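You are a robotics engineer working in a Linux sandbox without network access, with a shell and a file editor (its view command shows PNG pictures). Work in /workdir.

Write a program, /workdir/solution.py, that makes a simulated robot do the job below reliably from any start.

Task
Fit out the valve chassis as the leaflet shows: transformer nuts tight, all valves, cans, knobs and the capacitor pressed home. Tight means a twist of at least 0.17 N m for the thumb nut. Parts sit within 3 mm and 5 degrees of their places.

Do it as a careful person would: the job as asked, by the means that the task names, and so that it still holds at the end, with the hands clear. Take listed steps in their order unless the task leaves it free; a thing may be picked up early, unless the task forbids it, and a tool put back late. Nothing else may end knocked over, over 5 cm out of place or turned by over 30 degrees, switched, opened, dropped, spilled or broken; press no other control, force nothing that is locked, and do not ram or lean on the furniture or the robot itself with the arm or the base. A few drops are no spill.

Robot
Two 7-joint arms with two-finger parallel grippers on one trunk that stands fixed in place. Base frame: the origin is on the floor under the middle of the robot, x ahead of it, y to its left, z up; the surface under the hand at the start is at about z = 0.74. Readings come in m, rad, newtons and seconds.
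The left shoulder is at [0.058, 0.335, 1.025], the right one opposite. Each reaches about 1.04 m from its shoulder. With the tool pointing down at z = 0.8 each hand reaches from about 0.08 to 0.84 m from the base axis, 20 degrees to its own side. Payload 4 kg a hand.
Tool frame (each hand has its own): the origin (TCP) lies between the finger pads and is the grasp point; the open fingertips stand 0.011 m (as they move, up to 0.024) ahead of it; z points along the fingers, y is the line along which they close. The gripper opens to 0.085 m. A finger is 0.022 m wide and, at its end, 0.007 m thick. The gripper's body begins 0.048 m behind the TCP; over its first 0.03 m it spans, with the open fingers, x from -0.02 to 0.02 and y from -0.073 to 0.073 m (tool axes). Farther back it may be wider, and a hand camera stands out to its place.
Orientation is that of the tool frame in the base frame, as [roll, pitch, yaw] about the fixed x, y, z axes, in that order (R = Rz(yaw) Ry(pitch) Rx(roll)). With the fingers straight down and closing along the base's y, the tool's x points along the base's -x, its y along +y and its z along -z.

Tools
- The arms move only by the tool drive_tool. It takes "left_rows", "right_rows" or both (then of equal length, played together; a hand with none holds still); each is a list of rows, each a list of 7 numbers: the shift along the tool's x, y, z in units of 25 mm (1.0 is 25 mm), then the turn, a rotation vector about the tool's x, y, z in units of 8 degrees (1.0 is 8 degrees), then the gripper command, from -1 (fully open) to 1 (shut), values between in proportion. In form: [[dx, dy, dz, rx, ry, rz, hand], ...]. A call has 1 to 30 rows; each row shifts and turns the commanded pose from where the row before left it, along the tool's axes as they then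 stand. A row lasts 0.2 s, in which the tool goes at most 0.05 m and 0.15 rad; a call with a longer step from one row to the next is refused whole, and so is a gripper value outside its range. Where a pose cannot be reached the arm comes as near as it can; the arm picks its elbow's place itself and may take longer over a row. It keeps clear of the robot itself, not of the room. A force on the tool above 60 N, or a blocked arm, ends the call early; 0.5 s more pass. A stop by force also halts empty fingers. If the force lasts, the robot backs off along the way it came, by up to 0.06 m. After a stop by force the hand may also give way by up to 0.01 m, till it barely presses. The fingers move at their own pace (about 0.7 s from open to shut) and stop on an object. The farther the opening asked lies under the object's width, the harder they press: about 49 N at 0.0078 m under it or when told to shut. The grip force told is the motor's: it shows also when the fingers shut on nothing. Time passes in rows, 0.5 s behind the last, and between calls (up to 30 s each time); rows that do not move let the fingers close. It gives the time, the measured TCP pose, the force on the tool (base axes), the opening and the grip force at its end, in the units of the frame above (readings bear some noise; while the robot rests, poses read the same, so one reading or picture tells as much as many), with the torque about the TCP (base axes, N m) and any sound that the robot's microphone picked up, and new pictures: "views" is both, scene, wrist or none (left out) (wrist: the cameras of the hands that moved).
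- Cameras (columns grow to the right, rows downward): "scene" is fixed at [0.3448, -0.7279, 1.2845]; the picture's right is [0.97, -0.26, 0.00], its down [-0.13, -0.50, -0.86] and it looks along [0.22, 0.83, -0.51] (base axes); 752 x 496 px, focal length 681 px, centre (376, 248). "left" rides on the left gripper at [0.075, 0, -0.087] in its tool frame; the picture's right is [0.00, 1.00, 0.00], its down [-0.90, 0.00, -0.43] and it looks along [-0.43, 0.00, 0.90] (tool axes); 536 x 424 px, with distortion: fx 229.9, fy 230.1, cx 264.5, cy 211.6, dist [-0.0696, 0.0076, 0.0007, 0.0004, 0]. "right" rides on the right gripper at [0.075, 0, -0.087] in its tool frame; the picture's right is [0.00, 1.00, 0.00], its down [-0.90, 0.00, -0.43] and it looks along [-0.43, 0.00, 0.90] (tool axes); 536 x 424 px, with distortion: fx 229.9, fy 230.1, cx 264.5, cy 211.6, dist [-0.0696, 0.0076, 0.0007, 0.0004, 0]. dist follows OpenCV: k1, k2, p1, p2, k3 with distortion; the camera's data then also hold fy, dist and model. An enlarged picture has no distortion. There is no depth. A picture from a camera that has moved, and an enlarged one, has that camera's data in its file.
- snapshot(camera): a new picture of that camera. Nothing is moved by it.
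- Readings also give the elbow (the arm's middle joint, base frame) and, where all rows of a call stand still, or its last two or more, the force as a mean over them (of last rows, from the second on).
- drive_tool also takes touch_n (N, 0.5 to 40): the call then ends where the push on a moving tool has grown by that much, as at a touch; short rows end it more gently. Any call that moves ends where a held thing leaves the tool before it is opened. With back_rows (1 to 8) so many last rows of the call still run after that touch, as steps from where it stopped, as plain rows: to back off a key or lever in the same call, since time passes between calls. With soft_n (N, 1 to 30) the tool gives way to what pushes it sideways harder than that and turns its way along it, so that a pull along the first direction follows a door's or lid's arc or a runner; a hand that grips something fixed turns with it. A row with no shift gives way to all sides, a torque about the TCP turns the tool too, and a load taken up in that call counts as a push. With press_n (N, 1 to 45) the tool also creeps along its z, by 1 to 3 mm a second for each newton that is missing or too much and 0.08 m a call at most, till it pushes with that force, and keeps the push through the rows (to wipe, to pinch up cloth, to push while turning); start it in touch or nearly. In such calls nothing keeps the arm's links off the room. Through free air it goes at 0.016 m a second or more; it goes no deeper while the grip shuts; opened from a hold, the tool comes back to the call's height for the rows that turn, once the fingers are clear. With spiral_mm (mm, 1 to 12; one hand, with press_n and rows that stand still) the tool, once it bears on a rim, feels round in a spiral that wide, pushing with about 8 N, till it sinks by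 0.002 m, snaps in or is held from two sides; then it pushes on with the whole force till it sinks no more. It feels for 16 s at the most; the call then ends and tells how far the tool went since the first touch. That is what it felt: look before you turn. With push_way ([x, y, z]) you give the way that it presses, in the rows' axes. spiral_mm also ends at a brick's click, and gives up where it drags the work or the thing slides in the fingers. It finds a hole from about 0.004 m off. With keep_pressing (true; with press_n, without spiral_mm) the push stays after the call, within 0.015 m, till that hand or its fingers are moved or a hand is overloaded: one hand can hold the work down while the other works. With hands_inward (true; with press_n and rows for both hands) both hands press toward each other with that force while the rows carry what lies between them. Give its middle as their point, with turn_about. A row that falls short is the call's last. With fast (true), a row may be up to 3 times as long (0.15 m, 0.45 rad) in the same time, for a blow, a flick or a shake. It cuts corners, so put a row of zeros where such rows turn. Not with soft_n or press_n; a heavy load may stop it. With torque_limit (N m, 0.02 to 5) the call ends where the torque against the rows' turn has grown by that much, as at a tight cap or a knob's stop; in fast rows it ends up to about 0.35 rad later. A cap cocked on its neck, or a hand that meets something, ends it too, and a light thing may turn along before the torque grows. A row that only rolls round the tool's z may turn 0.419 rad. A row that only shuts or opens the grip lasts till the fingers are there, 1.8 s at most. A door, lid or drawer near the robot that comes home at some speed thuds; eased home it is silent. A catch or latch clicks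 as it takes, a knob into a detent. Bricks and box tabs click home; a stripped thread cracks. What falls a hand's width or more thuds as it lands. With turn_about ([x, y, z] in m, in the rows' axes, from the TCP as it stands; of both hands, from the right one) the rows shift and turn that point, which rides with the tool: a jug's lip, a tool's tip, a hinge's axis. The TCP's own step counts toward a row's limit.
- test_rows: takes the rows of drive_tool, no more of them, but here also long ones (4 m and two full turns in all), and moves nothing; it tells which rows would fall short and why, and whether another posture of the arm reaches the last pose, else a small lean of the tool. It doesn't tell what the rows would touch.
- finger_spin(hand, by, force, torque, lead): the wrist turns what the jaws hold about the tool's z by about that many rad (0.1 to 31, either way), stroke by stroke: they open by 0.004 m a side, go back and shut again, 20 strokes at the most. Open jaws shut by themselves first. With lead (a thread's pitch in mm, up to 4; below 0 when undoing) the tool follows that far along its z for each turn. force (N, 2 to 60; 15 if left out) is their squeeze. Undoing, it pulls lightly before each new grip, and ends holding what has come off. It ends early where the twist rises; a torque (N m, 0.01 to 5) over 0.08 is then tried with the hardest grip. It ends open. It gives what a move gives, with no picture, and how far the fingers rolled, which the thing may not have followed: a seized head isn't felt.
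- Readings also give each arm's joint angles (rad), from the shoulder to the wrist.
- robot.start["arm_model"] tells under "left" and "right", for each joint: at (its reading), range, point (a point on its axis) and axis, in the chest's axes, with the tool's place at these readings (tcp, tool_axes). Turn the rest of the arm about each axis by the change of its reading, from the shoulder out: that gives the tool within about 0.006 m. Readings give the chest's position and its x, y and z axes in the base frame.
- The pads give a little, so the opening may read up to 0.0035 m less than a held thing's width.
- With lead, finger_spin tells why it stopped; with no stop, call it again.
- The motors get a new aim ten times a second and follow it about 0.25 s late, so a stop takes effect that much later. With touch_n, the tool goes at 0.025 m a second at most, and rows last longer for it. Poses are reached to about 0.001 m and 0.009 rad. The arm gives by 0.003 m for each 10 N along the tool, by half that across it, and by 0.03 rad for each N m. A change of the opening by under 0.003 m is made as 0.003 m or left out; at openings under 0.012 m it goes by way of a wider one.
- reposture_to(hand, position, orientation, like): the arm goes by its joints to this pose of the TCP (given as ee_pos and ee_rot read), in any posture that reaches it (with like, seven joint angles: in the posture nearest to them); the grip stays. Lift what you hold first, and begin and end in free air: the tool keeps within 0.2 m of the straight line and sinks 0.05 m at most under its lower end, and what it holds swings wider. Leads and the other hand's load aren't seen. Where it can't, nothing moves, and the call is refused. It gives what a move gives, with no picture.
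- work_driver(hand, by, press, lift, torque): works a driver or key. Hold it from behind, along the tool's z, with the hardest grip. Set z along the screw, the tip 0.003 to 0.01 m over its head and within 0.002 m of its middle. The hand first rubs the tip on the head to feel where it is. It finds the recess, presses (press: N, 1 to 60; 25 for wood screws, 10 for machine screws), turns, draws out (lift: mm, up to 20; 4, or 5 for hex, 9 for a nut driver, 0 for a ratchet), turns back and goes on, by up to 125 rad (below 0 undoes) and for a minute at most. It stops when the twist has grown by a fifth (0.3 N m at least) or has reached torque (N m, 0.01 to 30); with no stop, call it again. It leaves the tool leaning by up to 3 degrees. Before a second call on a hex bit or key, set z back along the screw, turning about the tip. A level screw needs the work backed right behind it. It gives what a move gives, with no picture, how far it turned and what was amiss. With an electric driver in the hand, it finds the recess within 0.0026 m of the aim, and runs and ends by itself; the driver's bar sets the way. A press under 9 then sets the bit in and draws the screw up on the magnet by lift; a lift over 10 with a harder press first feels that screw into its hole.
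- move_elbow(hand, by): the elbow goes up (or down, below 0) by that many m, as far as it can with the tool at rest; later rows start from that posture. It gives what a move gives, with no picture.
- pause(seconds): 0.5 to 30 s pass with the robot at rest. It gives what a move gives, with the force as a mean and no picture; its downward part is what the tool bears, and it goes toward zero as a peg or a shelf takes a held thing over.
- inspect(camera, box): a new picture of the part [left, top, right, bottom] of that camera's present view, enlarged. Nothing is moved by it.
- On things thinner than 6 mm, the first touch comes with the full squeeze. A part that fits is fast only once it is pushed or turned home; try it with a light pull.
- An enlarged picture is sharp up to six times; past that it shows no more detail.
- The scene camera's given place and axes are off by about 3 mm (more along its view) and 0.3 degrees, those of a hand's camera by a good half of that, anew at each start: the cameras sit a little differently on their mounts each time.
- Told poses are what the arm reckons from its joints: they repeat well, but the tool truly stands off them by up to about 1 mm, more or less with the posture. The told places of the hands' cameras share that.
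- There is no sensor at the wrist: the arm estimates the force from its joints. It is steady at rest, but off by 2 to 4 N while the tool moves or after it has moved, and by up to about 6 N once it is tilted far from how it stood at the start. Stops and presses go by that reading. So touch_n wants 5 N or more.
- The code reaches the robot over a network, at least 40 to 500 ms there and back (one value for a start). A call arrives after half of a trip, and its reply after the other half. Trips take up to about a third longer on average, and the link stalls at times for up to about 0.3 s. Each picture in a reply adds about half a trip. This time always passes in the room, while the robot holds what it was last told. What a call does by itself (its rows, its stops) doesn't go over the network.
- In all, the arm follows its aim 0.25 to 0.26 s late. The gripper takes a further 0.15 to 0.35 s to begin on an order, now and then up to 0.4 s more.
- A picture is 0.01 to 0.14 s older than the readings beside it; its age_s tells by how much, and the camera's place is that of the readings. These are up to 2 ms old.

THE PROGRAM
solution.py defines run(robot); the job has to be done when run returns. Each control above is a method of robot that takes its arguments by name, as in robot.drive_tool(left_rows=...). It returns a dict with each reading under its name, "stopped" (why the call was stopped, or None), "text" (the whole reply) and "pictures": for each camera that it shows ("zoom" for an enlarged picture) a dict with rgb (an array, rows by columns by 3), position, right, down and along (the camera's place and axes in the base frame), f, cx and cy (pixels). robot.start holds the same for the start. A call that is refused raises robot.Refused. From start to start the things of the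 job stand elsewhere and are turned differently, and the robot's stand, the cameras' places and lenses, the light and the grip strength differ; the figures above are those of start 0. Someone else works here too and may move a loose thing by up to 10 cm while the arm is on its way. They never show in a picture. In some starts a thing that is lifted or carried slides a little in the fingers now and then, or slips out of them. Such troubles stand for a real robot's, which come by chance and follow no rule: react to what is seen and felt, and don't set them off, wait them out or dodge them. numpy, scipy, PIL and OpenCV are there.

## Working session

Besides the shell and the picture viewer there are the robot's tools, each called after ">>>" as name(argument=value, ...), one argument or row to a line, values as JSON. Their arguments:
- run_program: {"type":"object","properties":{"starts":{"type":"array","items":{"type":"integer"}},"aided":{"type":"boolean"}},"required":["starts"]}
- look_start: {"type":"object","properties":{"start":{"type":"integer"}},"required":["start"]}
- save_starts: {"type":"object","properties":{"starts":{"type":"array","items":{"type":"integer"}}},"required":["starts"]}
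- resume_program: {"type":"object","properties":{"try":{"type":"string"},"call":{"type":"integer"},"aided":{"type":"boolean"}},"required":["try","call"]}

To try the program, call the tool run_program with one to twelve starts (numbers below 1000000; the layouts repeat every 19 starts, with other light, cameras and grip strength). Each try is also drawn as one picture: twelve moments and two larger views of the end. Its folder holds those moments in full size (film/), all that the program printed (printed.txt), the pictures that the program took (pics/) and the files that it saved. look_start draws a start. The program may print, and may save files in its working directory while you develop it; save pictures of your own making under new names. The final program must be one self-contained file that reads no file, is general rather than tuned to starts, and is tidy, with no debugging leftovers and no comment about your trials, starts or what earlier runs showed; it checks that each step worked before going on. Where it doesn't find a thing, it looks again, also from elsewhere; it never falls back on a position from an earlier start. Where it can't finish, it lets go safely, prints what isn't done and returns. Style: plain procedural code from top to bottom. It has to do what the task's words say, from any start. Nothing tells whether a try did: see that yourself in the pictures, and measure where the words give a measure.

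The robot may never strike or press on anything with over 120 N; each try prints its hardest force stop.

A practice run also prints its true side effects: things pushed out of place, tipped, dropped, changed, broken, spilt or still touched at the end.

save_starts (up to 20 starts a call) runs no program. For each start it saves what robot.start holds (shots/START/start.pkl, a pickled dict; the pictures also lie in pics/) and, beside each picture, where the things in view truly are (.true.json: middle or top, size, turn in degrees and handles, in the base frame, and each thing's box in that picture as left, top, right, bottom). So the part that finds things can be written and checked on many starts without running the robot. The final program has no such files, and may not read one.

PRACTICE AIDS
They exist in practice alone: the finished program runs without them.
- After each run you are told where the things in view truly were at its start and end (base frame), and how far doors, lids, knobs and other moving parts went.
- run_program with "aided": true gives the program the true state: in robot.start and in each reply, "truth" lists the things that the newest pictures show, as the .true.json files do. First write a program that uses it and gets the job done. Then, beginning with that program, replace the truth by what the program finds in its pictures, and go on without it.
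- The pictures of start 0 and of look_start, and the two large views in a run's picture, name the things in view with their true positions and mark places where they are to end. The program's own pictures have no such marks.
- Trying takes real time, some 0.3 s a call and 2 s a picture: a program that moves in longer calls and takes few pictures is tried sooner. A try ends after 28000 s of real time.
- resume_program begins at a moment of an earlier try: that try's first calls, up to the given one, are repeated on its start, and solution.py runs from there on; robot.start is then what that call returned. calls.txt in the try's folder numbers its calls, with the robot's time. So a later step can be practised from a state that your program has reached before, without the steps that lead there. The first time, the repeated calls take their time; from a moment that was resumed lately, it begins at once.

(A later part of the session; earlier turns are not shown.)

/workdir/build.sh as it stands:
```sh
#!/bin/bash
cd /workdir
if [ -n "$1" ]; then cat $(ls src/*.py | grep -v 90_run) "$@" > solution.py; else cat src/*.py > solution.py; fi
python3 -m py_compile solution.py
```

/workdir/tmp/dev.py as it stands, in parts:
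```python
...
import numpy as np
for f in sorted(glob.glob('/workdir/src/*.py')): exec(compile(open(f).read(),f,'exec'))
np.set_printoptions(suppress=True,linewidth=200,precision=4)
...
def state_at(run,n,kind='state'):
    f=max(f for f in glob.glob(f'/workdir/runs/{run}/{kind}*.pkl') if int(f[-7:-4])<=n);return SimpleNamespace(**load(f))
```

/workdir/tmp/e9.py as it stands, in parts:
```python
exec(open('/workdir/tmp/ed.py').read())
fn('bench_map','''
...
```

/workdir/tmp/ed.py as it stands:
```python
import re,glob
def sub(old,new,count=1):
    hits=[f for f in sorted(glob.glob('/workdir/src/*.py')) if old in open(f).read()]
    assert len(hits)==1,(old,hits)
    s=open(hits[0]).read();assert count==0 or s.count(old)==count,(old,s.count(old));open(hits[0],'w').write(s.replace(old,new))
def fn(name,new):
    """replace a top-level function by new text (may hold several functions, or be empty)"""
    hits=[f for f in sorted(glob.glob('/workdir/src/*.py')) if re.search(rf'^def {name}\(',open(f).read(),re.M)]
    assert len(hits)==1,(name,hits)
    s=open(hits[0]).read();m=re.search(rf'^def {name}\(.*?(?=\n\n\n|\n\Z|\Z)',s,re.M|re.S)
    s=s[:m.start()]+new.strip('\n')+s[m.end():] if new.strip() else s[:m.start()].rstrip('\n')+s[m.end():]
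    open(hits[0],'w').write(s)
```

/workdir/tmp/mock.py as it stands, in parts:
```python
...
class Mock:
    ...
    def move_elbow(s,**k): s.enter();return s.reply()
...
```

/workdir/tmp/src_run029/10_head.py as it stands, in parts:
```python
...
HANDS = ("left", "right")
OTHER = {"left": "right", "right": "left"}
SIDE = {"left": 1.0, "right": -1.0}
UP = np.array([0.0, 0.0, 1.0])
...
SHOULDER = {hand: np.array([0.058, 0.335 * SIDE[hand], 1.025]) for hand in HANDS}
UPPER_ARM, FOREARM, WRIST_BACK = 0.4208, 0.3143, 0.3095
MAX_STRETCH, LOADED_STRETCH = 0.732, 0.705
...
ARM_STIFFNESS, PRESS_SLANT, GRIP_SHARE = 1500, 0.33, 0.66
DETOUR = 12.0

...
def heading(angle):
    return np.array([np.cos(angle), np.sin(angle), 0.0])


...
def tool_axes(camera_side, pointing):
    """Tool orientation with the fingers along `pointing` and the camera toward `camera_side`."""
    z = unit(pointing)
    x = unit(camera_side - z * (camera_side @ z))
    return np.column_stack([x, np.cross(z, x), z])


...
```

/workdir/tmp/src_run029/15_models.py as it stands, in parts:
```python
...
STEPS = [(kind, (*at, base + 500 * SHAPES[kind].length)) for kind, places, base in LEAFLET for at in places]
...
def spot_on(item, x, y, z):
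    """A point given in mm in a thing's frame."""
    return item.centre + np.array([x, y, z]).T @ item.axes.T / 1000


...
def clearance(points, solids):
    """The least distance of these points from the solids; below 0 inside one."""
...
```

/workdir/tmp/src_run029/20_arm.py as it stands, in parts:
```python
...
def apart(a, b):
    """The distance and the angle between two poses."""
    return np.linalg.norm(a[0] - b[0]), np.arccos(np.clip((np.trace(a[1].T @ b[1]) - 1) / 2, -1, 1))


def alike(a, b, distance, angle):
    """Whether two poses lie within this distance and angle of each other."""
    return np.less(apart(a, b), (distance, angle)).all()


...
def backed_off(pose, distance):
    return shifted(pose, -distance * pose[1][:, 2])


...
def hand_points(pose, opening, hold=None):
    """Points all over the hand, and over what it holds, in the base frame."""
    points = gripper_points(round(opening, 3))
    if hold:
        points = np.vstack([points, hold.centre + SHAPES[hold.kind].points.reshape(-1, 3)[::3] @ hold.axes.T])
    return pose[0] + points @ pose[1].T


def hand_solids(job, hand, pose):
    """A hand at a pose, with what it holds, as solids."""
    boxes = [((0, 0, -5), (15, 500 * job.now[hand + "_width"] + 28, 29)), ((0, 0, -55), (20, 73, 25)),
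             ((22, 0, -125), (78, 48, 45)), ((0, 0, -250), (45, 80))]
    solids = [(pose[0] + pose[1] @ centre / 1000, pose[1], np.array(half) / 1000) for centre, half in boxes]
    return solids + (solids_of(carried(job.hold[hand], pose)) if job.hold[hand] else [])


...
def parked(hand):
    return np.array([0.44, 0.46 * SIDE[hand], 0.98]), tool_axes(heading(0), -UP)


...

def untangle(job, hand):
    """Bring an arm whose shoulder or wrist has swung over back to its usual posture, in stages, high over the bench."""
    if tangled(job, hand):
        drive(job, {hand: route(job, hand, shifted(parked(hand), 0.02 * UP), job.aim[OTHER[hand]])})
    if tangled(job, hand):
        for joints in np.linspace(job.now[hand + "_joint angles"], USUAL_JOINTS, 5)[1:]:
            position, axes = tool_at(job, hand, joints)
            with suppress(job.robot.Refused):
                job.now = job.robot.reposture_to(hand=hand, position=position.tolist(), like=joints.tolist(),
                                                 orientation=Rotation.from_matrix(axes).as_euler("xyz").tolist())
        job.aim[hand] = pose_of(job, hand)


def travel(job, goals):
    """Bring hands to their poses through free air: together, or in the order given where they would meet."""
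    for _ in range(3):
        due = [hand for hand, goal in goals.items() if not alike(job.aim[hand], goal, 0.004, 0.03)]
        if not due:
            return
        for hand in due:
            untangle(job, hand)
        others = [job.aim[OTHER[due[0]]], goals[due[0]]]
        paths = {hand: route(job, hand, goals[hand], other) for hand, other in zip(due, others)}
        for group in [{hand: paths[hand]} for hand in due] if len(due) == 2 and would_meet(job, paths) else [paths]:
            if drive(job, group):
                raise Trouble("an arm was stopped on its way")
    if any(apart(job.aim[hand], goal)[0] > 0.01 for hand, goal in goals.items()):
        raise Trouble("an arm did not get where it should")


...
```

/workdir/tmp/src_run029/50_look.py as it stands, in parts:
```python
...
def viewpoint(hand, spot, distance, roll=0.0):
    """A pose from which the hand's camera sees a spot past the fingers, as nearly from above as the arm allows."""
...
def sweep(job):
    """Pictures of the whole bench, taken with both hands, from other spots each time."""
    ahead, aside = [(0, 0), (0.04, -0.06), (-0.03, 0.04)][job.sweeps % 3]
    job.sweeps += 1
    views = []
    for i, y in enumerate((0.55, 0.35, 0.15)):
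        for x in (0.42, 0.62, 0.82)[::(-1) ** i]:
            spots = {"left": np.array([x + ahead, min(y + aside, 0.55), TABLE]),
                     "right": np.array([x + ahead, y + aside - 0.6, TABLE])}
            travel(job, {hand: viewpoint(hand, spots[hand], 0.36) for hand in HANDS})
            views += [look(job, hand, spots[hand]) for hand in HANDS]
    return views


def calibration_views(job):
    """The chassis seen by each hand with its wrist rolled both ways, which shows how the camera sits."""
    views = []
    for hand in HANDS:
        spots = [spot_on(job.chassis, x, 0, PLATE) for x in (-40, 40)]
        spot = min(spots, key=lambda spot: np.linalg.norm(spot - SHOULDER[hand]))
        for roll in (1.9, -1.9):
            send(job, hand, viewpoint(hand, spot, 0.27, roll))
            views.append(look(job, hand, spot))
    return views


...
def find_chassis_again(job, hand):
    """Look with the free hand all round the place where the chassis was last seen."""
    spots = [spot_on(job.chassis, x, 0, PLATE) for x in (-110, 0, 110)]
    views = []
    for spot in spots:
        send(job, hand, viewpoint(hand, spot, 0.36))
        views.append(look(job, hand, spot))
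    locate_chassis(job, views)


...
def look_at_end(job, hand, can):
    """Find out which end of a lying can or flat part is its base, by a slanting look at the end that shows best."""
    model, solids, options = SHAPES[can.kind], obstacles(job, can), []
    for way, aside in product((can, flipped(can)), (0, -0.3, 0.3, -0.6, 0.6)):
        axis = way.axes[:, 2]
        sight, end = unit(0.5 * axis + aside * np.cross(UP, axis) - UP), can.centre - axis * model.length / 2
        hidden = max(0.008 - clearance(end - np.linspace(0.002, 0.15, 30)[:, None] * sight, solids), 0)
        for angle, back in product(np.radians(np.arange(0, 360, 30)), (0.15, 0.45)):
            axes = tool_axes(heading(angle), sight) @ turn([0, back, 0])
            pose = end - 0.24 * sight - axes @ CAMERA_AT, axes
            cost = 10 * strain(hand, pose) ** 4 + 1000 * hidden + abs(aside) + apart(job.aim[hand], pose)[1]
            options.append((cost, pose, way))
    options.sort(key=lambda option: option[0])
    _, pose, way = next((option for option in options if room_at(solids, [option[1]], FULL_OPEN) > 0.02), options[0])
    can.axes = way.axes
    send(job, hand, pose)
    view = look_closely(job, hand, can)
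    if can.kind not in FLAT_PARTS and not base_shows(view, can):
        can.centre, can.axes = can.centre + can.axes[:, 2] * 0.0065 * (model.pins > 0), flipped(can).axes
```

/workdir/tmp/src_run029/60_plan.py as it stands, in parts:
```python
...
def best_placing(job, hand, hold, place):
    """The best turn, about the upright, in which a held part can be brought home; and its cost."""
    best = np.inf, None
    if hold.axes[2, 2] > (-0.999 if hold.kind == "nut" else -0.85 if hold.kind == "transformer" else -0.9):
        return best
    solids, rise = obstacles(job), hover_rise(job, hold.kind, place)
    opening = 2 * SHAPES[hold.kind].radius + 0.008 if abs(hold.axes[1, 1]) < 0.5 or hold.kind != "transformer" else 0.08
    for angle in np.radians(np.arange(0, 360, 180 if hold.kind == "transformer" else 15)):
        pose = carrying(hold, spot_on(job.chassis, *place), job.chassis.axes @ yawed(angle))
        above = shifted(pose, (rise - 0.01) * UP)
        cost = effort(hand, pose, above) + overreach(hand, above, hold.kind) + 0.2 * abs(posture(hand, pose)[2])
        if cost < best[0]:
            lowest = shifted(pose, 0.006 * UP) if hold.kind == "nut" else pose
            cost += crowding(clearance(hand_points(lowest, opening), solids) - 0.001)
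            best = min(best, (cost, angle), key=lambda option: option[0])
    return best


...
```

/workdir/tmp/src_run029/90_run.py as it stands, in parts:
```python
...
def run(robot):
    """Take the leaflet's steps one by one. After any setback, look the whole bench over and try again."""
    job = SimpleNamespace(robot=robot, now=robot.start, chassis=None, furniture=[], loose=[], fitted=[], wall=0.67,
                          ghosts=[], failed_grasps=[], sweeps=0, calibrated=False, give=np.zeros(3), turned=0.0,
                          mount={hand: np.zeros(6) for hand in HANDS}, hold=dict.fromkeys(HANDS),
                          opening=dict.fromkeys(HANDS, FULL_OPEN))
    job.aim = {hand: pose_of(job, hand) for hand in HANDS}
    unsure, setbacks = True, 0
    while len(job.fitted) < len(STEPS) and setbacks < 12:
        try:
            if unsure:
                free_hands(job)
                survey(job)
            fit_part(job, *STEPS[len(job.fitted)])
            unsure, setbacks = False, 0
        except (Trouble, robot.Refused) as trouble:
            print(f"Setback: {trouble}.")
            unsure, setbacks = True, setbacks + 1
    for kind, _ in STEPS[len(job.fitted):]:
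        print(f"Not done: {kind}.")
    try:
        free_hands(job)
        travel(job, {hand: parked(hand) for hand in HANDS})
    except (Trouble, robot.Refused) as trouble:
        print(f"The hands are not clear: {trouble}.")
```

```bash
cd /workdir && cat > tmp/e10.py <<'EOF'
exec(open('/workdir/tmp/ed.py').read())
fn('strain','''
def off_trunk(hand, pose):
    """How far the wrist keeps from the trunk's middle and from the other shoulder."""
    x, y, _ = backed_off(pose, WRIST_BACK)[0]
    return np.hypot(x - SHOULDER[hand][0], max(y * SIDE[hand], 0))


def strain(hand, *poses):
    """0 for easy poses, growing toward the arm's limits; above 1 they are not to be used."""
    limits = [max((stretch - 0.68) / (MAX_STRETCH - 0.68), (0.34 - stretch) / 0.06, (bend - 1.7) / 0.25,
                  (0.7 - bend) / 0.35, (abs(roll) - 2.4) / 0.45, (0.38 - tilt) / 0.2)
              for stretch, bend, roll, tilt in (posture(hand, pose) for pose in poses)]
    return max(0.0, *limits, *[(0.22 - off_trunk(hand, pose)) / 0.06 for pose in poses])
''')
sub('''def travel(job, goals):
    """Bring hands to their poses through free air: together, or in the order given where they would meet."""
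''','''def raise_elbow(job, hand):
    """Bring the elbow of an empty hand back on top, from where it has swung to in the course of the work."""
    sag = SHOULDER[hand][2] + UPPER_ARM * np.cos(posture(hand, job.aim[hand])[3]) - job.now[hand + "_elbow"][2]
    if sag > 0.02 and not job.hold[hand]:
        with suppress(job.robot.Refused):
            job.now = job.robot.move_elbow(hand=hand, by=float(sag))


def travel(job, goals, slack=0.01):
    """Bring hands to their poses through free air: together, or in the order given where they would meet."""
''')
sub('''            untangle(job, hand)
        others''','''            untangle(job, hand)
            raise_elbow(job, hand)
        others''')
sub('''    if any(apart(job.aim[hand], goal)[0] > 0.01 for hand, goal in goals.items()):
        raise Trouble''','''    missed = [goal for hand, goal in goals.items() if apart(job.aim[hand], goal)[0] > slack]
    if missed:
        job.unreached += missed
        raise Trouble''')
fn('send','''
def send(job, hand, goal, slack=0.01):
    """One hand goes to a pose while the other gets out of its way."""
    travel(job, {OTHER[hand]: parked(OTHER[hand]), hand: goal}, slack)
''')
sub("viewpoint(hand, spots[hand], 0.36) for hand in HANDS})","viewpoint(hand, spots[hand], 0.36) for hand in HANDS}, LOOK_SLACK)")
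sub("send(job, hand, viewpoint(hand, spot, 0.27, roll))","send(job, hand, viewpoint(hand, spot, 0.27, roll), LOOK_SLACK)")
sub("send(job, hand, viewpoint(hand, spot, 0.36))","send(job, hand, viewpoint(hand, spot, 0.36), LOOK_SLACK)")
sub("""    send(job, hand, pose)
    view = look_closely""","""    send(job, hand, pose, LOOK_SLACK)
    view = look_closely""")
sub("DETOUR = 12.0","DETOUR, LOOK_SLACK = 12.0, 0.1")
fn('effort','''
def effort(job, hand, *poses):
    """A cost for poses near the arm's limits, or near one that it has failed to reach."""
    load = strain(hand, *poses)
    failures = sum(alike(pose, goal, 0.05, 0.3) for pose in poses for goal in job.unreached)
    return np.inf if load > 1 else 2 * load + 2 * (load > 0.96) + 3 * failures
''')
s=open('/workdir/src/60_plan.py').read()
import re
s=re.sub(r'(?<!def )effort\((hand|giver|taker)',r'effort(job, \1',s);open('/workdir/src/60_plan.py','w').write(s)
sub("-0.85 if hold.kind == \"transformer\" else -0.9)","-0.85 if hold.kind == \"transformer\" else -0.88)")
sub('''                          ghosts=[], failed_grasps=[], sweeps=0, calibrated=False, give=np.zeros(3), turned=0.0,
                          mount={hand: np.zeros(6) for hand in HANDS}, hold=dict.fromkeys(HANDS),
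''','''                          ghosts=[], failed_grasps=[], unreached=[], sweeps=0, calibrated=False, give=np.zeros(3),
                          turned=0.0, mount={hand: np.zeros(6) for hand in HANDS}, hold=dict.fromkeys(HANDS),
''')
EOF
python3 tmp/e10.py; sed -i 's/return SimpleNamespace(\*\*load(f))/return SimpleNamespace(**{"unreached":[],**load(f)})/' tmp/dev.py; awk 'length>120{print FILENAME": "FNR}' src/*.py; cat tmp/mockall.sh; (timeout 560 python3 tmp/mock.py 0 2 4 6 8 10 12 14 16 18 > tmp/m1.txt 2>&1 & timeout 560 python3 tmp/mock.py 1 3 5 7 9 11 13 15 17 > tmp/m2.txt 2>&1; wait); cat tmp/m1.txt tmp/m2.txt | cut -c1-200
```

```text
export OMP_NUM_THREADS=1; cd /workdir; (python3 tmp/mock.py $1 0 1 2 3 4 5 6 7 8 9 > tmp/a.txt 2>&1 & python3 tmp/mock.py $1 10 11 12 13 14 15 16 17 18 > tmp/b.txt 2>&1; wait); cat tmp/a.txt tmp/b.txt | grep -v "^Not done" | uniq | sed -E 's/ [a-z]{3}[LR]h?[0-5]\b//g' | cut -c1-200
0 done 18 t 712 cpu 47 calls 330 traL2 nutL1 nutL1 capLh1 larRh2 talRh2 talRh3 talRh9 smaLh2 smaLh3 smaRA14 smaRh2 scrLh3 scrLh3 scrRh4 coiLh3 coiLh2 knoL0 knoL1
2 done 18 t 717 cpu 48 calls 334 traL1 nutL2 nutL3 capLh5 larRh1 talRh1 talRh3 talRh5 smaRh3 smaRh4 smaLh6 scrRh3 scrRh6 scrRA13 scrRh1 coiRh5 coiLh1 knoL0 knoL1
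Setback: the nut had to be tipped over.
Setback: the nut had to be tipped over.
4 done 18 t 755 cpu 35 calls 352 traL2 nutL1 nutLA24 nutLA14 nutL1 capLh4 larLh1 talRh1 talRh3 talRA17 talRh2 smaLh5 smaRh6 smaLh10 scrRh1 scrRh1 scrLh4 coiLh3 coiLh1 knoL1 knoL1
    [2] put_aside: {'left hand': -0.0044}
    [2] put_aside>let_go>set_grip: {'left hand': -0.0035}
    [2] put_aside>withdraw: {'left hand': -0.0035}
6 done 18 t 711 cpu 46 calls 336 traL5 nutR1 nutL2 capRh1 larRh3 talRh1 talRh3 talRh5 smaRh2 smaLh2 smaRh4 scrRh1 scrRh2 scrRh8 coiLh3 coiLA16 coiLh3 knoL1 knoL2
8 done 18 t 761 cpu 48 calls 352 traL1 nutL1 nutL2 capLh1 larRh3 talRh4 talLh4 talRh7 smaRh3 smaRA14 smaRh3 smaRA15 smaLh2 scrRh2 scrRh3 scrLh3 coiLh4 coiLA14 coiLh1 knoL0 knoL1
10 done 18 t 696 cpu 33 calls 328 traL1 nutL1 nutL2 capLh1 larRh12 talRh1 talRh2 talRh2 smaRh2 smaRh4 smaRh5 scrR0 scrRh1 scrLh6 coiLh3 coiLA14 coiLh3 knoL0 knoL1
12 done 18 t 706 cpu 29 calls 335 traL2 nutL1 nutL1 capLh8 larRh4 talRh1 talRh2 talRh4 smaRh3 smaRh4 smaRh7 scrRh2 scrRh3 scrRh4 coiLh10 coiLA14 coiLh1 knoL0 knoL1
14 done 18 t 722 cpu 35 calls 344 traL2 nutL1 nutL1 capLh1 larRA14 larRh2 talRh1 talRh2 talRA13 talRh1 smaRh2 smaRh2 smaRA18 smaRh3 scrR0 scrLh1 scrRh4 coiLh3 coiLh3 knoL0 knoL0
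16 done 18 t 755 cpu 38 calls 351 traL3 nutL1 nutLA13 nutL1 capLh2 larRh3 talRh3 talRh9 talLh11 smaLh7 smaRh7 smaRh3 scrLh2 scrRh2 scrRA14 scrRh1 coiLh5 coiLh7 knoL0 knoL1
18 done 18 t 712 cpu 37 calls 336 traL1 nutL1 nutLA13 nutL1 capLh4 larRh2 talR0 talRh1 talRh5 smaRh3 smaRh8 smaRA17 smaRh5 scrRh2 scrRh2 scrRh5 coiRh4 coiLh3 knoL0 knoL2
1 done 18 t 712 cpu 39 calls 338 traL3 nutL1 nutLA13 nutL3 capLh1 larLh2 talRh1 talRh1 talRh4 smaRh2 smaRh4 smaRh5 scrLh1 scrRh1 scrRh1 coiLh4 coiLh5 knoL0 knoL1
3 done 18 t 773 cpu 73 calls 345 traL2 nutL1 nutL5 capLA15 capRh2 larRh5 talLh5 talRh6 talRh8 smaRh3 smaLh2 smaRA13 smaLh3 scrRh2 scrRh4 scrRh5 coiLh5 coiLh3 knoR1 knoL1
5 done 18 t 717 cpu 39 calls 332 traL2 nutL1 nutL1 capLh1 larRh6 talRh3 talRh4 talLh7 smaLh3 smaRh3 smaRh5 scrRh1 scrRh2 scrRh9 coiLh4 coiLh8 knoL0 knoL1
    [8] install>withdraw: {'hands': 0.004}
7 done 18 t 740 cpu 53 calls 346 traL3 nutL1 nutL3 capLh1 larRh4 talRh1 talRh4 talRh4 smaRh2 smaRh2 smaRh5 scrRh1 scrRh2 scrRA13 scrRh1 coiLh5 coiLA16 coiRh1 knoL0 knoL0
9 done 18 t 680 cpu 35 calls 323 traL2 nutL1 nutL3 capLh4 larRh2 talRh2 talRh3 talRh4 smaRh3 smaRh5 smaRh7 scrRh2 scrRh3 scrRh6 coiLh4 coiLh1 knoL0 knoL1
11 done 18 t 701 cpu 37 calls 326 traL3 nutL1 nutL1 capLh1 larRh2 talRh2 talRh1 talRh3 smaRh2 smaRh3 smaRh3 scrRh1 scrRh3 scrRh4 coiLh4 coiLh3 knoL0 knoL1
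13 done 18 t 737 cpu 39 calls 346 traL1 nutL1 nutL2 capLh3 larRh3 talLh3 talLh3 talRh6 smaRh3 smaRh4 smaRA13 smaLh3 scrRh1 scrRh2 scrRA14 scrLh1 coiLh3 coiLh2 knoR1 knoL1
15 done 18 t 766 cpu 55 calls 354 traL1 nutLA13 nutL1 nutLA13 nutL2 capLh3 larRh2 talRh1 talRh3 talLh10 smaRh2 smaRh2 smaRA17 smaRh3 scrR1 scrRh3 scrRA17 scrRh1 coiLh6 coiLh3 knoR0 knoL1
17 done 18 t 747 cpu 42 calls 349 traL10 nutL1 nutL2 capLh6 larRh2 talRh1 talRh2 talLA16 talLh1 smaRh3 smaRh6 smaRA19 smaRh3 scrRh1 scrLh1 scrRh4 coiLh4 coiLh1 knoL1 knoR1
```

```bash
cd /workdir && cat > tmp/v.py <<'EOF'
import sys;sys.argv=['x']
exec(open('/workdir/tmp/mock.py').read())
m=Mock(4);print([(p.kind,p.centre,p.axes[:,2]) for p in m.items if p.kind=='nut'])
for i in range(19):
    w=load(f'/workdir/data/world{i}.pkl');ys=[spot_on(w.chassis,*p) for k,p in STEPS];print(i,np.round(max(ys,key=lambda p:p[1])[:2],2),round(w.wall,2),end=' | ')
_s=send
def send(job,hand,goal,slack=.01):
    _s(job,hand,goal,slack);o=OTHER[hand]
    c=clearance(hand_points(goal,.04,job.hold[hand]),hand_solids(job,o,parked(o)))
    if c<.05: print('\n',len(job.fitted),hand,goal[0],goal[1][:,2],goal[1][:,0],round(c,3),traceback.extract_stack()[-2].name)
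m=Mock(5);m.log=[];run(m)
EOF
python3 tmp/v.py
```

```text
[('nut', array([0.6572, 0.4314, 0.748 ]), array([-0., -0., -1.])), ('nut', array([0.7375, 0.2013, 0.748 ]), array([0., 0., 1.]))]
0 [0.42 0.21] 0.79 | 1 [0.61 0.24] 0.79 | 2 [0.64 0.21] 0.77 | 3 [0.63 0.11] 0.68 | 4 [0.49 0.23] 0.77 | 5 [0.47 0.31] 0.79 | 6 [0.41 0.08] 0.68 | 7 [0.41 0.25] 0.79 | 8 [0.64 0.11] 0.68 | 9 [0.52 0.22] 0.77 | 10 [0.51 0.24] 0.77 | 11 [0.53 0.23] 0.77 | 12 [0.68 0.19] 0.72 | 13 [0.64 0.11] 0.67 | 14 [0.4  0.17] 0.79 | 15 [0.54 0.21] 0.77 | 16 [0.57 0.31] 0.79 | 17 [0.43 0.21] 0.77 | 18 [0.45 0.04] 0.68 | 
 7 right [0.4675 0.3097 0.9552] [ 0.1186  0.2488 -0.9613] [0.4136 0.8677 0.2756] 0.019 approach
```

```bash
cd /workdir && cat > tmp/e11.py <<'EOF'
exec(open('/workdir/tmp/ed.py').read())
fn('parked','''
def parked(job, hand):
    """A pose out of the other hand's way; on the left it has to keep off the wall."""
    aside = min(job.wall - 0.21, 0.55) if hand == "left" else -0.46
    return np.array([0.44, aside, 0.98]), tool_axes(heading(0), -UP)
''')
import re
for f in glob.glob('/workdir/src/*.py'):
    s=open(f).read();t=re.sub(r'(?<!def )parked\((hand|OTHER)',r'parked(job, \1',s)
    if t!=s: open(f,'w').write(t)
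EOF
python3 tmp/e11.py; grep -n "parked(" src/*.py; awk 'length>120{print FILENAME": "FNR}' src/*.py; python3 tmp/mock.py 5 16 | cut -c1-60; ./build.sh src/90_run.py exp/dev.py && bash tmp/mockrun.sh 126
```

```text
src/20_arm.py:207:def parked(job, hand):
src/20_arm.py:231:        drive(job, {hand: route(job, hand, shifted(parked(job, hand), 0.02 * UP), job.aim[OTHER[hand]])})
src/20_arm.py:271:    travel(job, {OTHER[hand]: parked(job, OTHER[hand]), hand: goal}, slack)
src/90_run.py:70:        travel(job, {hand: parked(job, hand) for hand in HANDS})
5 done 18 t 703 cpu 37 calls 318 traL2 nutL1 nutL1 capLh1 la
16 done 18 t 756 cpu 37 calls 341 traL3 nutL1 nutLA13 nutL1 
126 done 18 t 830 cpu 67
END real 73
```

>>> run_program(
  starts=[210,211,212,213,214,215,216,217,218,219,224],
)

```text
start 210: the program ran to its end; ended at 1282 s after 440 calls; force stops 0; side effects: none; picture: runs/030_start210/film.png
truly, at the start (base frame, m): valve chassis middle [0.495, 0.169, 0.785], turned 6.0 degrees; mains transformer middle [0.744, 0.549, 0.758], turned 105.0 degrees; small valve middle [0.618, -0.305, 0.749], turned 53.0 degrees; small valve middle [0.781, -0.007, 0.749], turned -94.0 degrees; small valve middle [0.785, -0.235, 0.749], turned 27.0 degrees; tall valve middle [0.535, -0.308, 0.751], turned -122.0 degrees; tall valve middle [0.704, -0.236, 0.751], turned -101.0 degrees; tall valve middle [0.487, -0.031, 0.751], turned -112.0 degrees; large valve middle [0.4, -0.117, 0.755], turned -84.0 degrees; copper coil can middle [0.478, 0.433, 0.753], turned 34.0 degrees; copper coil can middle [0.724, 0.232, 0.753], turned -10.0 degrees; smoothing capacitor middle [0.689, 0.425, 0.755], turned -84.0 degrees; screening can middle [0.723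, -0.341, 0.753], turned -126.0 degrees; screening can middle [0.492, -0.131, 0.753], turned 143.0 degrees; screening can middle [0.724, -0.157, 0.753], turned -143.0 degrees; control knob middle [0.5, 0.346, 0.749], turned -28.0 degrees
truly, at the end (base frame, m): valve chassis middle [0.494, 0.169, 0.785], turned 6.0 degrees; mains transformer middle [0.385, 0.183, 0.804], turned -174.0 degrees; small valve middle [0.455, 0.163, 0.813], turned -121.0 degrees; small valve middle [0.614, 0.18, 0.813], turned -152.0 degrees; tall valve middle [0.608, 0.234, 0.824], turned -91.0 degrees; tall valve middle [0.509, 0.223, 0.824], turned -76.0 degrees; tall valve middle [0.558, 0.228, 0.824], turned -77.0 degrees; large valve middle [0.451, 0.216, 0.832], turned 164.0 degrees; copper coil can middle [0.574, 0.176, 0.816], turned 126.0 degrees; copper coil can middle [0.495, 0.167, 0.816], turned 126.0 degrees; smoothing capacitor middle [0.393, 0.103, 0.82], turned 141.0 degrees; screening can middle [0.534, 0.171, 0.816], turned -159.0 degrees; screening can middle [0.455, 0.163, 0.816], turned 156.0 degrees; screening can middle [0.614, 0.18, 0.816], turned -129.0 degrees; control knob middle [0.6, 0.123, 0.799], turned -51.0 degrees; control knob middle [0.52, 0.114, 0.799], turned -145.0 degrees
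Setback: the jaws did not close on a small valve.

start 211: the program ran to its end; ended at 1440 s after 486 calls; force stops 0; side effects: none; picture: runs/030_start211/film.png
truly, at the start (base frame, m): valve chassis middle [0.59, 0.1, 0.785], turned -90.0 degrees; mains transformer middle [0.681, 0.383, 0.758], turned -94.0 degrees; small valve middle [0.414, -0.037, 0.749], turned 122.0 degrees; small valve middle [0.717, 0.057, 0.749], turned 85.0 degrees; small valve middle [0.721, -0.113, 0.749], turned 119.0 degrees; tall valve middle [0.719, -0.041, 0.751], turned 75.0 degrees; tall valve middle [0.64, -0.393, 0.751], turned -79.0 degrees; tall valve middle [0.746, -0.206, 0.751], turned 93.0 degrees; large valve middle [0.404, 0.023, 0.755], turned 138.0 degrees; copper coil can middle [0.656, 0.458, 0.753], turned -173.0 degrees; copper coil can middle [0.458, 0.171, 0.753], turned 87.0 degrees; smoothing capacitor middle [0.734, 0.177, 0.755], turned 32.0 degrees; screening can middle [0.4, -0.341, 0.753], turned -150.0 degrees; screening can middle [0.825, -0.268, 0.753], turned 0.0 degrees; screening can middle [0.81, -0.137, 0.753], turned -41.0 degrees; control knob middle [0.547, 0.592, 0.749], turned -58.0 degrees
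truly, at the end (base frame, m): valve chassis middle [0.59, 0.1, 0.785], turned -90.0 degrees; mains transformer middle [0.616, 0.209, 0.804], turned -90.0 degrees; small valve middle [0.587, 0.14, 0.813], turned -83.0 degrees; small valve middle [0.588, 0.06, 0.813], turned -96.0 degrees; tall valve middle [0.641, -0.02, 0.824], turned -104.0 degrees; tall valve middle [0.641, 0.08, 0.824], turned -158.0 degrees; tall valve middle [0.641, 0.03, 0.824], turned -112.0 degrees; large valve middle [0.641, 0.138, 0.832], turned -83.0 degrees; copper coil can middle [0.588, 0.02, 0.816], turned 144.0 degrees; copper coil can middle [0.588, 0.1, 0.816], turned -162.0 degrees; smoothing capacitor middle [0.535, 0.207, 0.82], turned 134.0 degrees; screening can middle [0.588, 0.06, 0.816], turned -135.0 degrees; screening can middle [0.588, 0.14, 0.816], turned -104.0 degrees; screening can middle [0.588, -0.02, 0.816], turned -108.0 degrees; control knob middle [0.533, 0.08, 0.799], turned -78.0 degrees; control knob middle [0.533, 0.0, 0.799], turned -52.0 degrees
Setback: the other hand did not get hold of the large valve.
Setback: the tall valve slipped out of the fingers.

start 212: the program ran to its end; ended at 1291 s after 430 calls; force stops 0; side effects: none; picture: runs/030_start212/film.png
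truly, at the start (base frame, m): valve chassis middle [0.647, -0.003, 0.785], turned -106.0 degrees; mains transformer middle [0.694, 0.471, 0.758], turned 85.0 degrees; small valve middle [0.789, -0.361, 0.749], turned 99.0 degrees; small valve middle [0.482, 0.009, 0.749], turned -173.0 degrees; small valve middle [0.72, -0.434, 0.749], turned 142.0 degrees; tall valve middle [0.506, -0.183, 0.751], turned -16.0 degrees; tall valve middle [0.75, -0.474, 0.751], turned -149.0 degrees; tall valve middle [0.75, -0.326, 0.751], turned -118.0 degrees; large valve middle [0.814, -0.461, 0.755], turned -124.0 degrees; copper coil can middle [0.715, 0.395, 0.753], turned 64.0 degrees; copper coil can middle [0.392, 0.246, 0.753], turned 61.0 degrees; smoothing capacitor middle [0.609, 0.183, 0.756], turned -66.0 degrees; screening can middle [0.447, -0.332, 0.753], turned -64.0 degrees; screening can middle [0.75, -0.225, 0.753], turned 78.0 degrees; screening can middle [0.527, -0.504, 0.753], turned -41.0 degrees; control knob middle [0.478, 0.264, 0.749], turned 0.0 degrees
truly, at the end (base frame, m): valve chassis middle [0.647, -0.003, 0.785], turned -105.0 degrees; mains transformer middle [0.701, 0.095, 0.804], turned 74.0 degrees; small valve middle [0.613, -0.118, 0.813], turned 128.0 degrees; small valve middle [0.634, -0.041, 0.813], turned 142.0 degrees; small valve middle [0.656, 0.037, 0.813], turned -144.0 degrees; tall valve middle [0.691, -0.036, 0.824], turned 155.0 degrees; tall valve middle [0.665, -0.132, 0.824], turned -129.0 degrees; tall valve middle [0.678, -0.084, 0.824], turned -144.0 degrees; large valve middle [0.707, 0.02, 0.832], turned -98.0 degrees; copper coil can middle [0.624, -0.079, 0.816], turned 134.0 degrees; copper coil can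 middle [0.645, -0.002, 0.816], turned -167.0 degrees; smoothing capacitor middle [0.624, 0.116, 0.82], turned 37.0 degrees; screening can middle [0.634, -0.041, 0.816], turned -122.0 degrees; screening can middle [0.613, -0.118, 0.816], turned -136.0 degrees; screening can middle [0.656, 0.036, 0.816], turned -121.0 degrees; control knob middle [0.587, -0.007, 0.799], turned -51.0 degrees

start 213: the program ran to its end; ended at 1288 s after 415 calls; force stops 0; side effects: none; picture: runs/030_start213/film.png
truly, at the start (base frame, m): valve chassis middle [0.432, 0.127, 0.785], turned -144.0 degrees; mains transformer middle [0.748, 0.517, 0.758], turned -109.0 degrees; small valve middle [0.727, 0.031, 0.749], turned 84.0 degrees; small valve middle [0.506, -0.24, 0.749], turned 171.0 degrees; small valve middle [0.756, -0.163, 0.749], turned 78.0 degrees; tall valve middle [0.68, -0.164, 0.751], turned -163.0 degrees; tall valve middle [0.699, -0.292, 0.751], turned 64.0 degrees; tall valve middle [0.765, -0.248, 0.751], turned 64.0 degrees; large valve middle [0.457, -0.141, 0.755], turned -2.0 degrees; copper coil can middle [0.733, 0.267, 0.753], turned 149.0 degrees; copper coil can middle [0.724, 0.358, 0.753], turned -118.0 degrees; smoothing capacitor middle [0.72, 0.149, 0.755], turned 12.0 degrees; screening can middle [0.669, -0.405, 0.753], turned 119.0 degrees; screening can middle [0.65, -0.007, 0.753], turned -135.0 degrees; screening can middle [0.753, -0.037, 0.753], turned 78.0 degrees; control knob middle [0.636, 0.538, 0.749], turned -100.0 degrees
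truly, at the end (base frame, m): valve chassis middle [0.432, 0.127, 0.785], turned -144.0 degrees; mains transformer middle [0.535, 0.17, 0.804], turned 36.0 degrees; small valve middle [0.334, 0.057, 0.813], turned -167.0 degrees; small valve middle [0.463, 0.151, 0.813], turned -162.0 degrees; tall valve middle [0.366, 0.014, 0.824], turned -77.0 degrees; tall valve middle [0.446, 0.073, 0.824], turned -77.0 degrees; tall valve middle [0.406, 0.044, 0.824], turned -65.0 degrees; large valve middle [0.493, 0.106, 0.832], turned 164.0 degrees; copper coil can middle [0.366, 0.081, 0.816], turned 96.0 degrees; copper coil can middle [0.431, 0.128, 0.816], turned 156.0 degrees; smoothing capacitor middle [0.487, 0.233, 0.82], turned 157.0 degrees; screening can middle [0.463, 0.152, 0.816], turned -114.0 degrees; screening can middle [0.399, 0.105, 0.816], turned -128.0 degrees; screening can middle [0.334, 0.057, 0.816], turned 164.0 degrees; control knob middle [0.318, 0.114, 0.799], turned -103.0 degrees; control knob middle [0.382, 0.161, 0.799], turned 47.0 degrees

start 214: the program ran to its end; ended at 1234 s after 449 calls; force stops 0; side effects: none; picture: runs/030_start214/film.png
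truly, at the start (base frame, m): valve chassis middle [0.499, 0.186, 0.785], turned 80.0 degrees; mains transformer middle [0.722, 0.63, 0.758], turned -38.0 degrees; small valve middle [0.57, -0.307, 0.749], turned 157.0 degrees; small valve middle [0.67, 0.072, 0.749], turned 130.0 degrees; small valve middle [0.652, 0.012, 0.749], turned 66.0 degrees; tall valve middle [0.492, -0.013, 0.751], turned -88.0 degrees; tall valve middle [0.726, 0.161, 0.751], turned 36.0 degrees; tall valve middle [0.831, -0.216, 0.751], turned 46.0 degrees; large valve middle [0.83, -0.292, 0.755], turned -40.0 degrees; copper coil can middle [0.645, 0.129, 0.753], turned 31.0 degrees; copper coil can middle [0.68, 0.461, 0.753], turned -177.0 degrees; smoothing capacitor middle [0.665, 0.539, 0.755], turned -23.0 degrees; screening can middle [0.353, -0.038, 0.753], turned -18.0 degrees; screening can middle [0.655, -0.369, 0.753], turned 81.0 degrees; screening can middle [0.767, -0.038, 0.753], turned 63.0 degrees; control knob middle [0.651, 0.222, 0.749], turned -141.0 degrees
truly, at the end (base frame, m): valve chassis middle [0.499, 0.186, 0.785], turned 79.0 degrees; mains transformer middle [0.452, 0.085, 0.804], turned 79.0 degrees; small valve middle [0.493, 0.146, 0.813], turned 131.0 degrees; small valve middle [0.508, 0.225, 0.813], turned -78.0 degrees; tall valve middle [0.451, 0.215, 0.824], turned -124.0 degrees; tall valve middle [0.469, 0.313, 0.824], turned 177.0 degrees; tall valve middle [0.46, 0.265, 0.824], turned -79.0 degrees; large valve middle [0.44, 0.159, 0.832], turned -162.0 degrees; copper coil can middle [0.501, 0.186, 0.816], turned 154.0 degrees; copper coil can middle [0.515, 0.264, 0.816], turned 140.0 degrees; smoothing capacitor middle [0.531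, 0.07, 0.82], turned 126.0 degrees; screening can middle [0.508, 0.225, 0.816], turned -101.0 degrees; screening can middle [0.493, 0.146, 0.816], turned -116.0 degrees; screening can middle [0.523, 0.304, 0.816], turned 112.0 degrees; control knob middle [0.558, 0.195, 0.799], turned -162.0 degrees; control knob middle [0.573, 0.274, 0.799], turned 68.0 degrees
Setback: the screening can is no longer where it was.

start 215: the program ran to its end; ended at 1186 s after 439 calls; force stops 0; side effects: none; picture: runs/030_start215/film.png
truly, at the start (base frame, m): valve chassis middle [0.519, 0.024, 0.785], turned -3.0 degrees; mains transformer middle [0.846, 0.338, 0.758], turned 90.0 degrees; small valve middle [0.659, -0.169, 0.749], turned 101.0 degrees; small valve middle [0.477, -0.116, 0.749], turned -175.0 degrees; small valve middle [0.495, -0.217, 0.749], turned -42.0 degrees; tall valve middle [0.593, -0.461, 0.751], turned 32.0 degrees; tall valve middle [0.699, -0.427, 0.751], turned -139.0 degrees; tall valve middle [0.495, -0.27, 0.751], turned 145.0 degrees; large valve middle [0.769, -0.176, 0.755], turned 27.0 degrees; copper coil can middle [0.514, 0.315, 0.753], turned 88.0 degrees; copper coil can middle [0.485, 0.185, 0.753], turned 57.0 degrees; smoothing capacitor middle [0.371, 0.236, 0.755], turned -135.0 degrees; screening can middle [0.831, -0.334, 0.753], turned -48.0 degrees; screening can middle [0.717, -0.306, 0.753], turned 161.0 degrees; screening can middle [0.738, -0.08, 0.753], turned 157.0 degrees; control knob middle [0.769, 0.009, 0.749], turned -29.0 degrees
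truly, at the end (base frame, m): valve chassis middle [0.518, 0.024, 0.785], turned -3.0 degrees; mains transformer middle [0.412, 0.056, 0.804], turned 177.0 degrees; small valve middle [0.478, 0.024, 0.813], turned -132.0 degrees; small valve middle [0.558, 0.02, 0.813], turned 169.0 degrees; small valve middle [0.638, 0.015, 0.813], turned -116.0 degrees; tall valve middle [0.541, 0.074, 0.824], turned -101.0 degrees; tall valve middle [0.591, 0.072, 0.824], turned -100.0 degrees; tall valve middle [0.641, 0.069, 0.824], turned -72.0 degrees; large valve middle [0.483, 0.078, 0.832], turned -89.0 degrees; copper coil can middle [0.598, 0.017, 0.816], turned 68.0 degrees; copper coil can middle [0.518, 0.022, 0.816], turned 116.0 degrees; smoothing capacitor middle [0.408, -0.025, 0.82], turned -142.0 degrees; screening can middle [0.638, 0.015, 0.816], turned -136.0 degrees; screening can middle [0.478, 0.024, 0.816], turned -153.0 degrees; screening can middle [0.558, 0.019, 0.816], turned -153.0 degrees; control knob middle [0.615, -0.039, 0.799], turned -92.0 degrees
Setback: the coil can slipped out of the fingers.

start 216: the program ran to its end; ended at 1178 s after 426 calls; force stops 0; side effects: none; picture: runs/030_start216/film.png
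truly, at the start (base frame, m): valve chassis middle [0.514, 0.19, 0.785], turned -3.0 degrees; mains transformer middle [0.745, 0.612, 0.758], turned -2.0 degrees; small valve middle [0.555, 0.061, 0.749], turned 50.0 degrees; small valve middle [0.486, -0.133, 0.749], turned 118.0 degrees; small valve middle [0.699, -0.213, 0.749], turned -18.0 degrees; tall valve middle [0.739, -0.041, 0.751], turned 79.0 degrees; tall valve middle [0.551, -0.32, 0.751], turned -23.0 degrees; tall valve middle [0.501, -0.066, 0.751], turned 60.0 degrees; large valve middle [0.853, -0.223, 0.755], turned -138.0 degrees; copper coil can middle [0.483, 0.349, 0.753], turned -15.0 degrees; copper coil can middle [0.707, 0.238, 0.753], turned -106.0 degrees; smoothing capacitor middle [0.673, 0.524, 0.755], turned -35.0 degrees; screening can middle [0.616, 0.039, 0.753], turned 71.0 degrees; screening can middle [0.825, -0.126, 0.753], turned 41.0 degrees; screening can middle [0.618, -0.346, 0.753], turned -49.0 degrees; control knob middle [0.737, 0.35, 0.749], turned -79.0 degrees
truly, at the end (base frame, m): valve chassis middle [0.514, 0.19, 0.785], turned -3.0 degrees; mains transformer middle [0.408, 0.222, 0.804], turned -3.0 degrees; small valve middle [0.474, 0.19, 0.813], turned -131.0 degrees; small valve middle [0.554, 0.187, 0.813], turned -86.0 degrees; small valve middle [0.634, 0.182, 0.813], turned -117.0 degrees; tall valve middle [0.636, 0.237, 0.824], turned -59.0 degrees; tall valve middle [0.536, 0.241, 0.824], turned -85.0 degrees; tall valve middle [0.586, 0.239, 0.824], turned -71.0 degrees; large valve middle [0.479, 0.244, 0.832], turned -97.0 degrees; copper coil can middle [0.514, 0.188, 0.816], turned 118.0 degrees; copper coil can middle [0.594,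 0.184, 0.816], turned -156.0 degrees; smoothing capacitor middle [0.403, 0.141, 0.82], turned 148.0 degrees; screening can middle [0.554, 0.186, 0.816], turned -153.0 degrees; screening can middle [0.634, 0.182, 0.816], turned -138.0 degrees; screening can middle [0.474, 0.19, 0.816], turned -152.0 degrees; control knob middle [0.611, 0.128, 0.799], turned -71.0 degrees

start 217: the program ran to its end; ended at 1579 s after 728 calls; force stops 0; side effects: none; picture: runs/030_start217/film.png
truly, at the start (base frame, m): valve chassis middle [0.59, 0.0, 0.785], turned -90.0 degrees; mains transformer middle [0.708, 0.21, 0.758], turned -154.0 degrees; small valve middle [0.725, -0.153, 0.749], turned -34.0 degrees; small valve middle [0.751, -0.298, 0.749], turned -12.0 degrees; small valve middle [0.711, -0.328, 0.749], turned -38.0 degrees; tall valve middle [0.747, -0.429, 0.751], turned 155.0 degrees; tall valve middle [0.762, -0.04, 0.751], turned 8.0 degrees; tall valve middle [0.8, -0.269, 0.751], turned 161.0 degrees; large valve middle [0.373, -0.309, 0.755], turned -26.0 degrees; copper coil can middle [0.521, 0.204, 0.753], turned -29.0 degrees; copper coil can middle [0.517, 0.45, 0.753], turned 175.0 degrees; smoothing capacitor middle [0.716, 0.32, 0.755], turned -10.0 degrees; screening can middle [0.737, 0.051, 0.753], turned 93.0 degrees; screening can middle [0.747, -0.1, 0.753], turned -77.0 degrees; screening can middle [0.751, -0.353, 0.753], turned 10.0 degrees; control knob middle [0.752, 0.381, 0.749], turned -47.0 degrees
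truly, at the end (base frame, m): valve chassis middle [0.589, 0.0, 0.785], turned -90.0 degrees; mains transformer middle [0.614, 0.109, 0.804], turned -90.0 degrees; small valve middle [0.587, 0.04, 0.813], turned -98.0 degrees; small valve middle [0.588, -0.04, 0.813], turned -98.0 degrees; small valve middle [0.587, -0.12, 0.813], turned 127.0 degrees; tall valve middle [0.641, -0.019, 0.824], turned -112.0 degrees; tall valve middle [0.641, -0.07, 0.824], turned 112.0 degrees; tall valve middle [0.642, -0.119, 0.824], turned -138.0 degrees; large valve middle [0.641, 0.039, 0.832], turned -111.0 degrees; copper coil can middle [0.588, -0.08, 0.816], turned 138.0 degrees; copper coil can middle [0.587, 0.0, 0.816], turned -157.0 degrees; smoothing capacitor middle [0.533, 0.107, 0.821], turned 134.0 degrees; screening can middle [0.588, -0.12, 0.816], turned 105.0 degrees; screening can middle [0.587, -0.04, 0.816], turned -108.0 degrees; screening can middle [0.587, 0.04, 0.816], turned -120.0 degrees; control knob middle [0.532, -0.02, 0.799], turned -22.0 degrees
Setback: something is in the way of the fingers.
Setback: the knob slipped out of the fingers.
Setback: there is no room for the fingers round the knob.
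Setback: there is no room for the fingers round the knob.
Setback: there is no room for the fingers round the knob.
Setback: the knob had to be drawn into the open.
Setback: something is in the way of the fingers.
Setback: the knob had to be tipped over.
Setback: the knob had to be tipped over.

start 218: the program ran to its end; ended at 1183 s after 445 calls; force stops 0; side effects: none; picture: runs/030_start218/film.png
truly, at the start (base frame, m): valve chassis middle [0.558, 0.105, 0.785], turned -99.0 degrees; mains transformer middle [0.759, 0.478, 0.758], turned -23.0 degrees; small valve middle [0.719, -0.045, 0.749], turned 99.0 degrees; small valve middle [0.77, -0.335, 0.749], turned 61.0 degrees; small valve middle [0.499, -0.239, 0.749], turned -87.0 degrees; tall valve middle [0.838, -0.3, 0.751], turned 7.0 degrees; tall valve middle [0.733, 0.067, 0.751], turned -18.0 degrees; tall valve middle [0.753, -0.142, 0.751], turned -79.0 degrees; large valve middle [0.494, -0.295, 0.755], turned 88.0 degrees; copper coil can middle [0.728, 0.231, 0.753], turned 75.0 degrees; copper coil can middle [0.491, 0.442, 0.753], turned 16.0 degrees; smoothing capacitor middle [0.668, 0.369, 0.755], turned -65.0 degrees; screening can middle [0.689, -0.105, 0.753], turned 64.0 degrees; screening can middle [0.786, -0.198, 0.753], turned 167.0 degrees; screening can middle [0.785, -0.275, 0.753], turned -10.0 degrees; control knob middle [0.585, 0.558, 0.749], turned 104.0 degrees
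truly, at the end (base frame, m): valve chassis middle [0.558, 0.105, 0.785], turned -99.0 degrees; mains transformer middle [0.6, 0.207, 0.804], turned 81.0 degrees; small valve middle [0.538, -0.013, 0.813], turned -108.0 degrees; small valve middle [0.55, 0.066, 0.813], turned -78.0 degrees; small valve middle [0.562, 0.145, 0.813], turned -91.0 degrees; tall valve middle [0.591, -0.021, 0.824], turned -109.0 degrees; tall valve middle [0.598, 0.027, 0.824], turned 155.0 degrees; tall valve middle [0.606, 0.078, 0.824], turned -122.0 degrees; large valve middle [0.615, 0.135, 0.832], turned -137.0 degrees; copper coil can middle [0.556, 0.105, 0.816], turned 156.0 degrees; copper coil can middle [0.544, 0.026, 0.816], turned 143.0 degrees; smoothing capacitor middle [0.521, 0.219, 0.82], turned 136.0 degrees; screening can middle [0.538, -0.013, 0.816], turned -129.0 degrees; screening can middle [0.562, 0.145, 0.816], turned -114.0 degrees; screening can middle [0.55, 0.066, 0.816], turned -101.0 degrees; control knob middle [0.499, 0.094, 0.799], turned 70.0 degrees
Setback: the jaws did not close on a nut.

start 219: the program ran to its end; ended at 1117 s after 405 calls; force stops 0; side effects: none; picture: runs/030_start219/film.png
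truly, at the start (base frame, m): valve chassis middle [0.467, 0.119, 0.785], turned 49.0 degrees; mains transformer middle [0.67, 0.511, 0.758], turned 90.0 degrees; small valve middle [0.706, -0.346, 0.749], turned 91.0 degrees; small valve middle [0.709, -0.003, 0.749], turned 63.0 degrees; small valve middle [0.758, -0.303, 0.749], turned 65.0 degrees; tall valve middle [0.748, -0.185, 0.751], turned -133.0 degrees; tall valve middle [0.487, -0.267, 0.751], turned -146.0 degrees; tall valve middle [0.633, -0.373, 0.751], turned -163.0 degrees; large valve middle [0.842, -0.218, 0.755], turned 134.0 degrees; copper coil can middle [0.862, 0.419, 0.753], turned -27.0 degrees; copper coil can middle [0.689, 0.306, 0.753], turned 123.0 degrees; smoothing capacitor middle [0.478, 0.542, 0.755], turned 42.0 degrees; screening can middle [0.731, 0.153, 0.753], turned -75.0 degrees; screening can middle [0.471, -0.102, 0.753], turned 93.0 degrees; screening can middle [0.704, -0.249, 0.769], turned -97.0 degrees; control knob middle [0.716, 0.413, 0.749], turned -75.0 degrees
truly, at the end (base frame, m): valve chassis middle [0.467, 0.119, 0.785], turned 49.0 degrees; mains transformer middle [0.378, 0.054, 0.804], turned 50.0 degrees; small valve middle [0.442, 0.088, 0.813], turned -93.0 degrees; small valve middle [0.546, 0.209, 0.813], turned -67.0 degrees; small valve middle [0.494, 0.148, 0.813], turned -94.0 degrees; tall valve middle [0.473, 0.206, 0.824], turned -64.0 degrees; tall valve middle [0.505, 0.244, 0.824], turned -64.0 degrees; tall valve middle [0.44, 0.169, 0.824], turned -64.0 degrees; large valve middle [0.403, 0.124, 0.832], turned -93.0 degrees; copper coil can middle [0.52, 0.179, 0.816], turned 143.0 degrees; copper coil can middle [0.468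, 0.118, 0.816], turned 160.0 degrees; smoothing capacitor middle [0.437, 0.002, 0.82], turned 131.0 degrees; screening can middle [0.547, 0.209, 0.816], turned 169.0 degrees; screening can middle [0.494, 0.148, 0.816], turned -161.0 degrees; screening can middle [0.442, 0.088, 0.816], turned 6.0 degrees; control knob middle [0.523, 0.097, 0.799], turned -111.0 degrees

start 224: the program ran to its end; ended at 1217 s after 465 calls; force stops 0; side effects: none; picture: runs/030_start224/film.png
truly, at the start (base frame, m): valve chassis middle [0.593, 0.096, 0.785], turned -90.0 degrees; mains transformer middle [0.719, 0.457, 0.758], turned -85.0 degrees; small valve middle [0.497, -0.141, 0.749], turned 179.0 degrees; small valve middle [0.638, -0.397, 0.749], turned -157.0 degrees; small valve middle [0.675, -0.144, 0.749], turned 168.0 degrees; tall valve middle [0.513, -0.261, 0.751], turned 175.0 degrees; tall valve middle [0.733, -0.103, 0.751], turned -63.0 degrees; tall valve middle [0.705, -0.372, 0.751], turned -47.0 degrees; large valve middle [0.342, -0.091, 0.755], turned -170.0 degrees; copper coil can middle [0.464, 0.505, 0.753], turned 133.0 degrees; copper coil can middle [0.485, 0.3, 0.753], turned -4.0 degrees; smoothing capacitor middle [0.655, 0.328, 0.755], turned 117.0 degrees; screening can middle [0.914, -0.147, 0.753], turned 131.0 degrees; screening can middle [0.812, -0.152, 0.769], turned -114.0 degrees; screening can middle [0.778, -0.225, 0.753], turned 87.0 degrees; control knob middle [0.74, 0.229, 0.749], turned 18.0 degrees
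truly, at the end (base frame, m): valve chassis middle [0.593, 0.096, 0.785], turned -90.0 degrees; mains transformer middle [0.619, 0.203, 0.804], turned -90.0 degrees; small valve middle [0.591, 0.056, 0.813], turned -98.0 degrees; small valve middle [0.59, -0.024, 0.813], turned -97.0 degrees; tall valve middle [0.644, -0.025, 0.824], turned 146.0 degrees; tall valve middle [0.644, 0.026, 0.824], turned -112.0 degrees; tall valve middle [0.644, 0.076, 0.824], turned -112.0 degrees; large valve middle [0.645, 0.134, 0.832], turned -82.0 degrees; copper coil can middle [0.591, 0.016, 0.816], turned 151.0 degrees; copper coil can middle [0.591, 0.096, 0.816], turned -153.0 degrees; smoothing capacitor middle [0.538, 0.203, 0.82], turned 141.0 degrees; screening can middle [0.591, -0.024, 0.816], turned -120.0 degrees; screening can middle [0.591, 0.136, 0.816], turned -77.0 degrees; screening can middle [0.591, 0.056, 0.816], turned -136.0 degrees; control knob middle [0.536, -0.004, 0.799], turned 0.0 degrees; control knob middle [0.536, 0.076, 0.799], turned 147.0 degrees
Setback: the transformer is no longer where it was.
```

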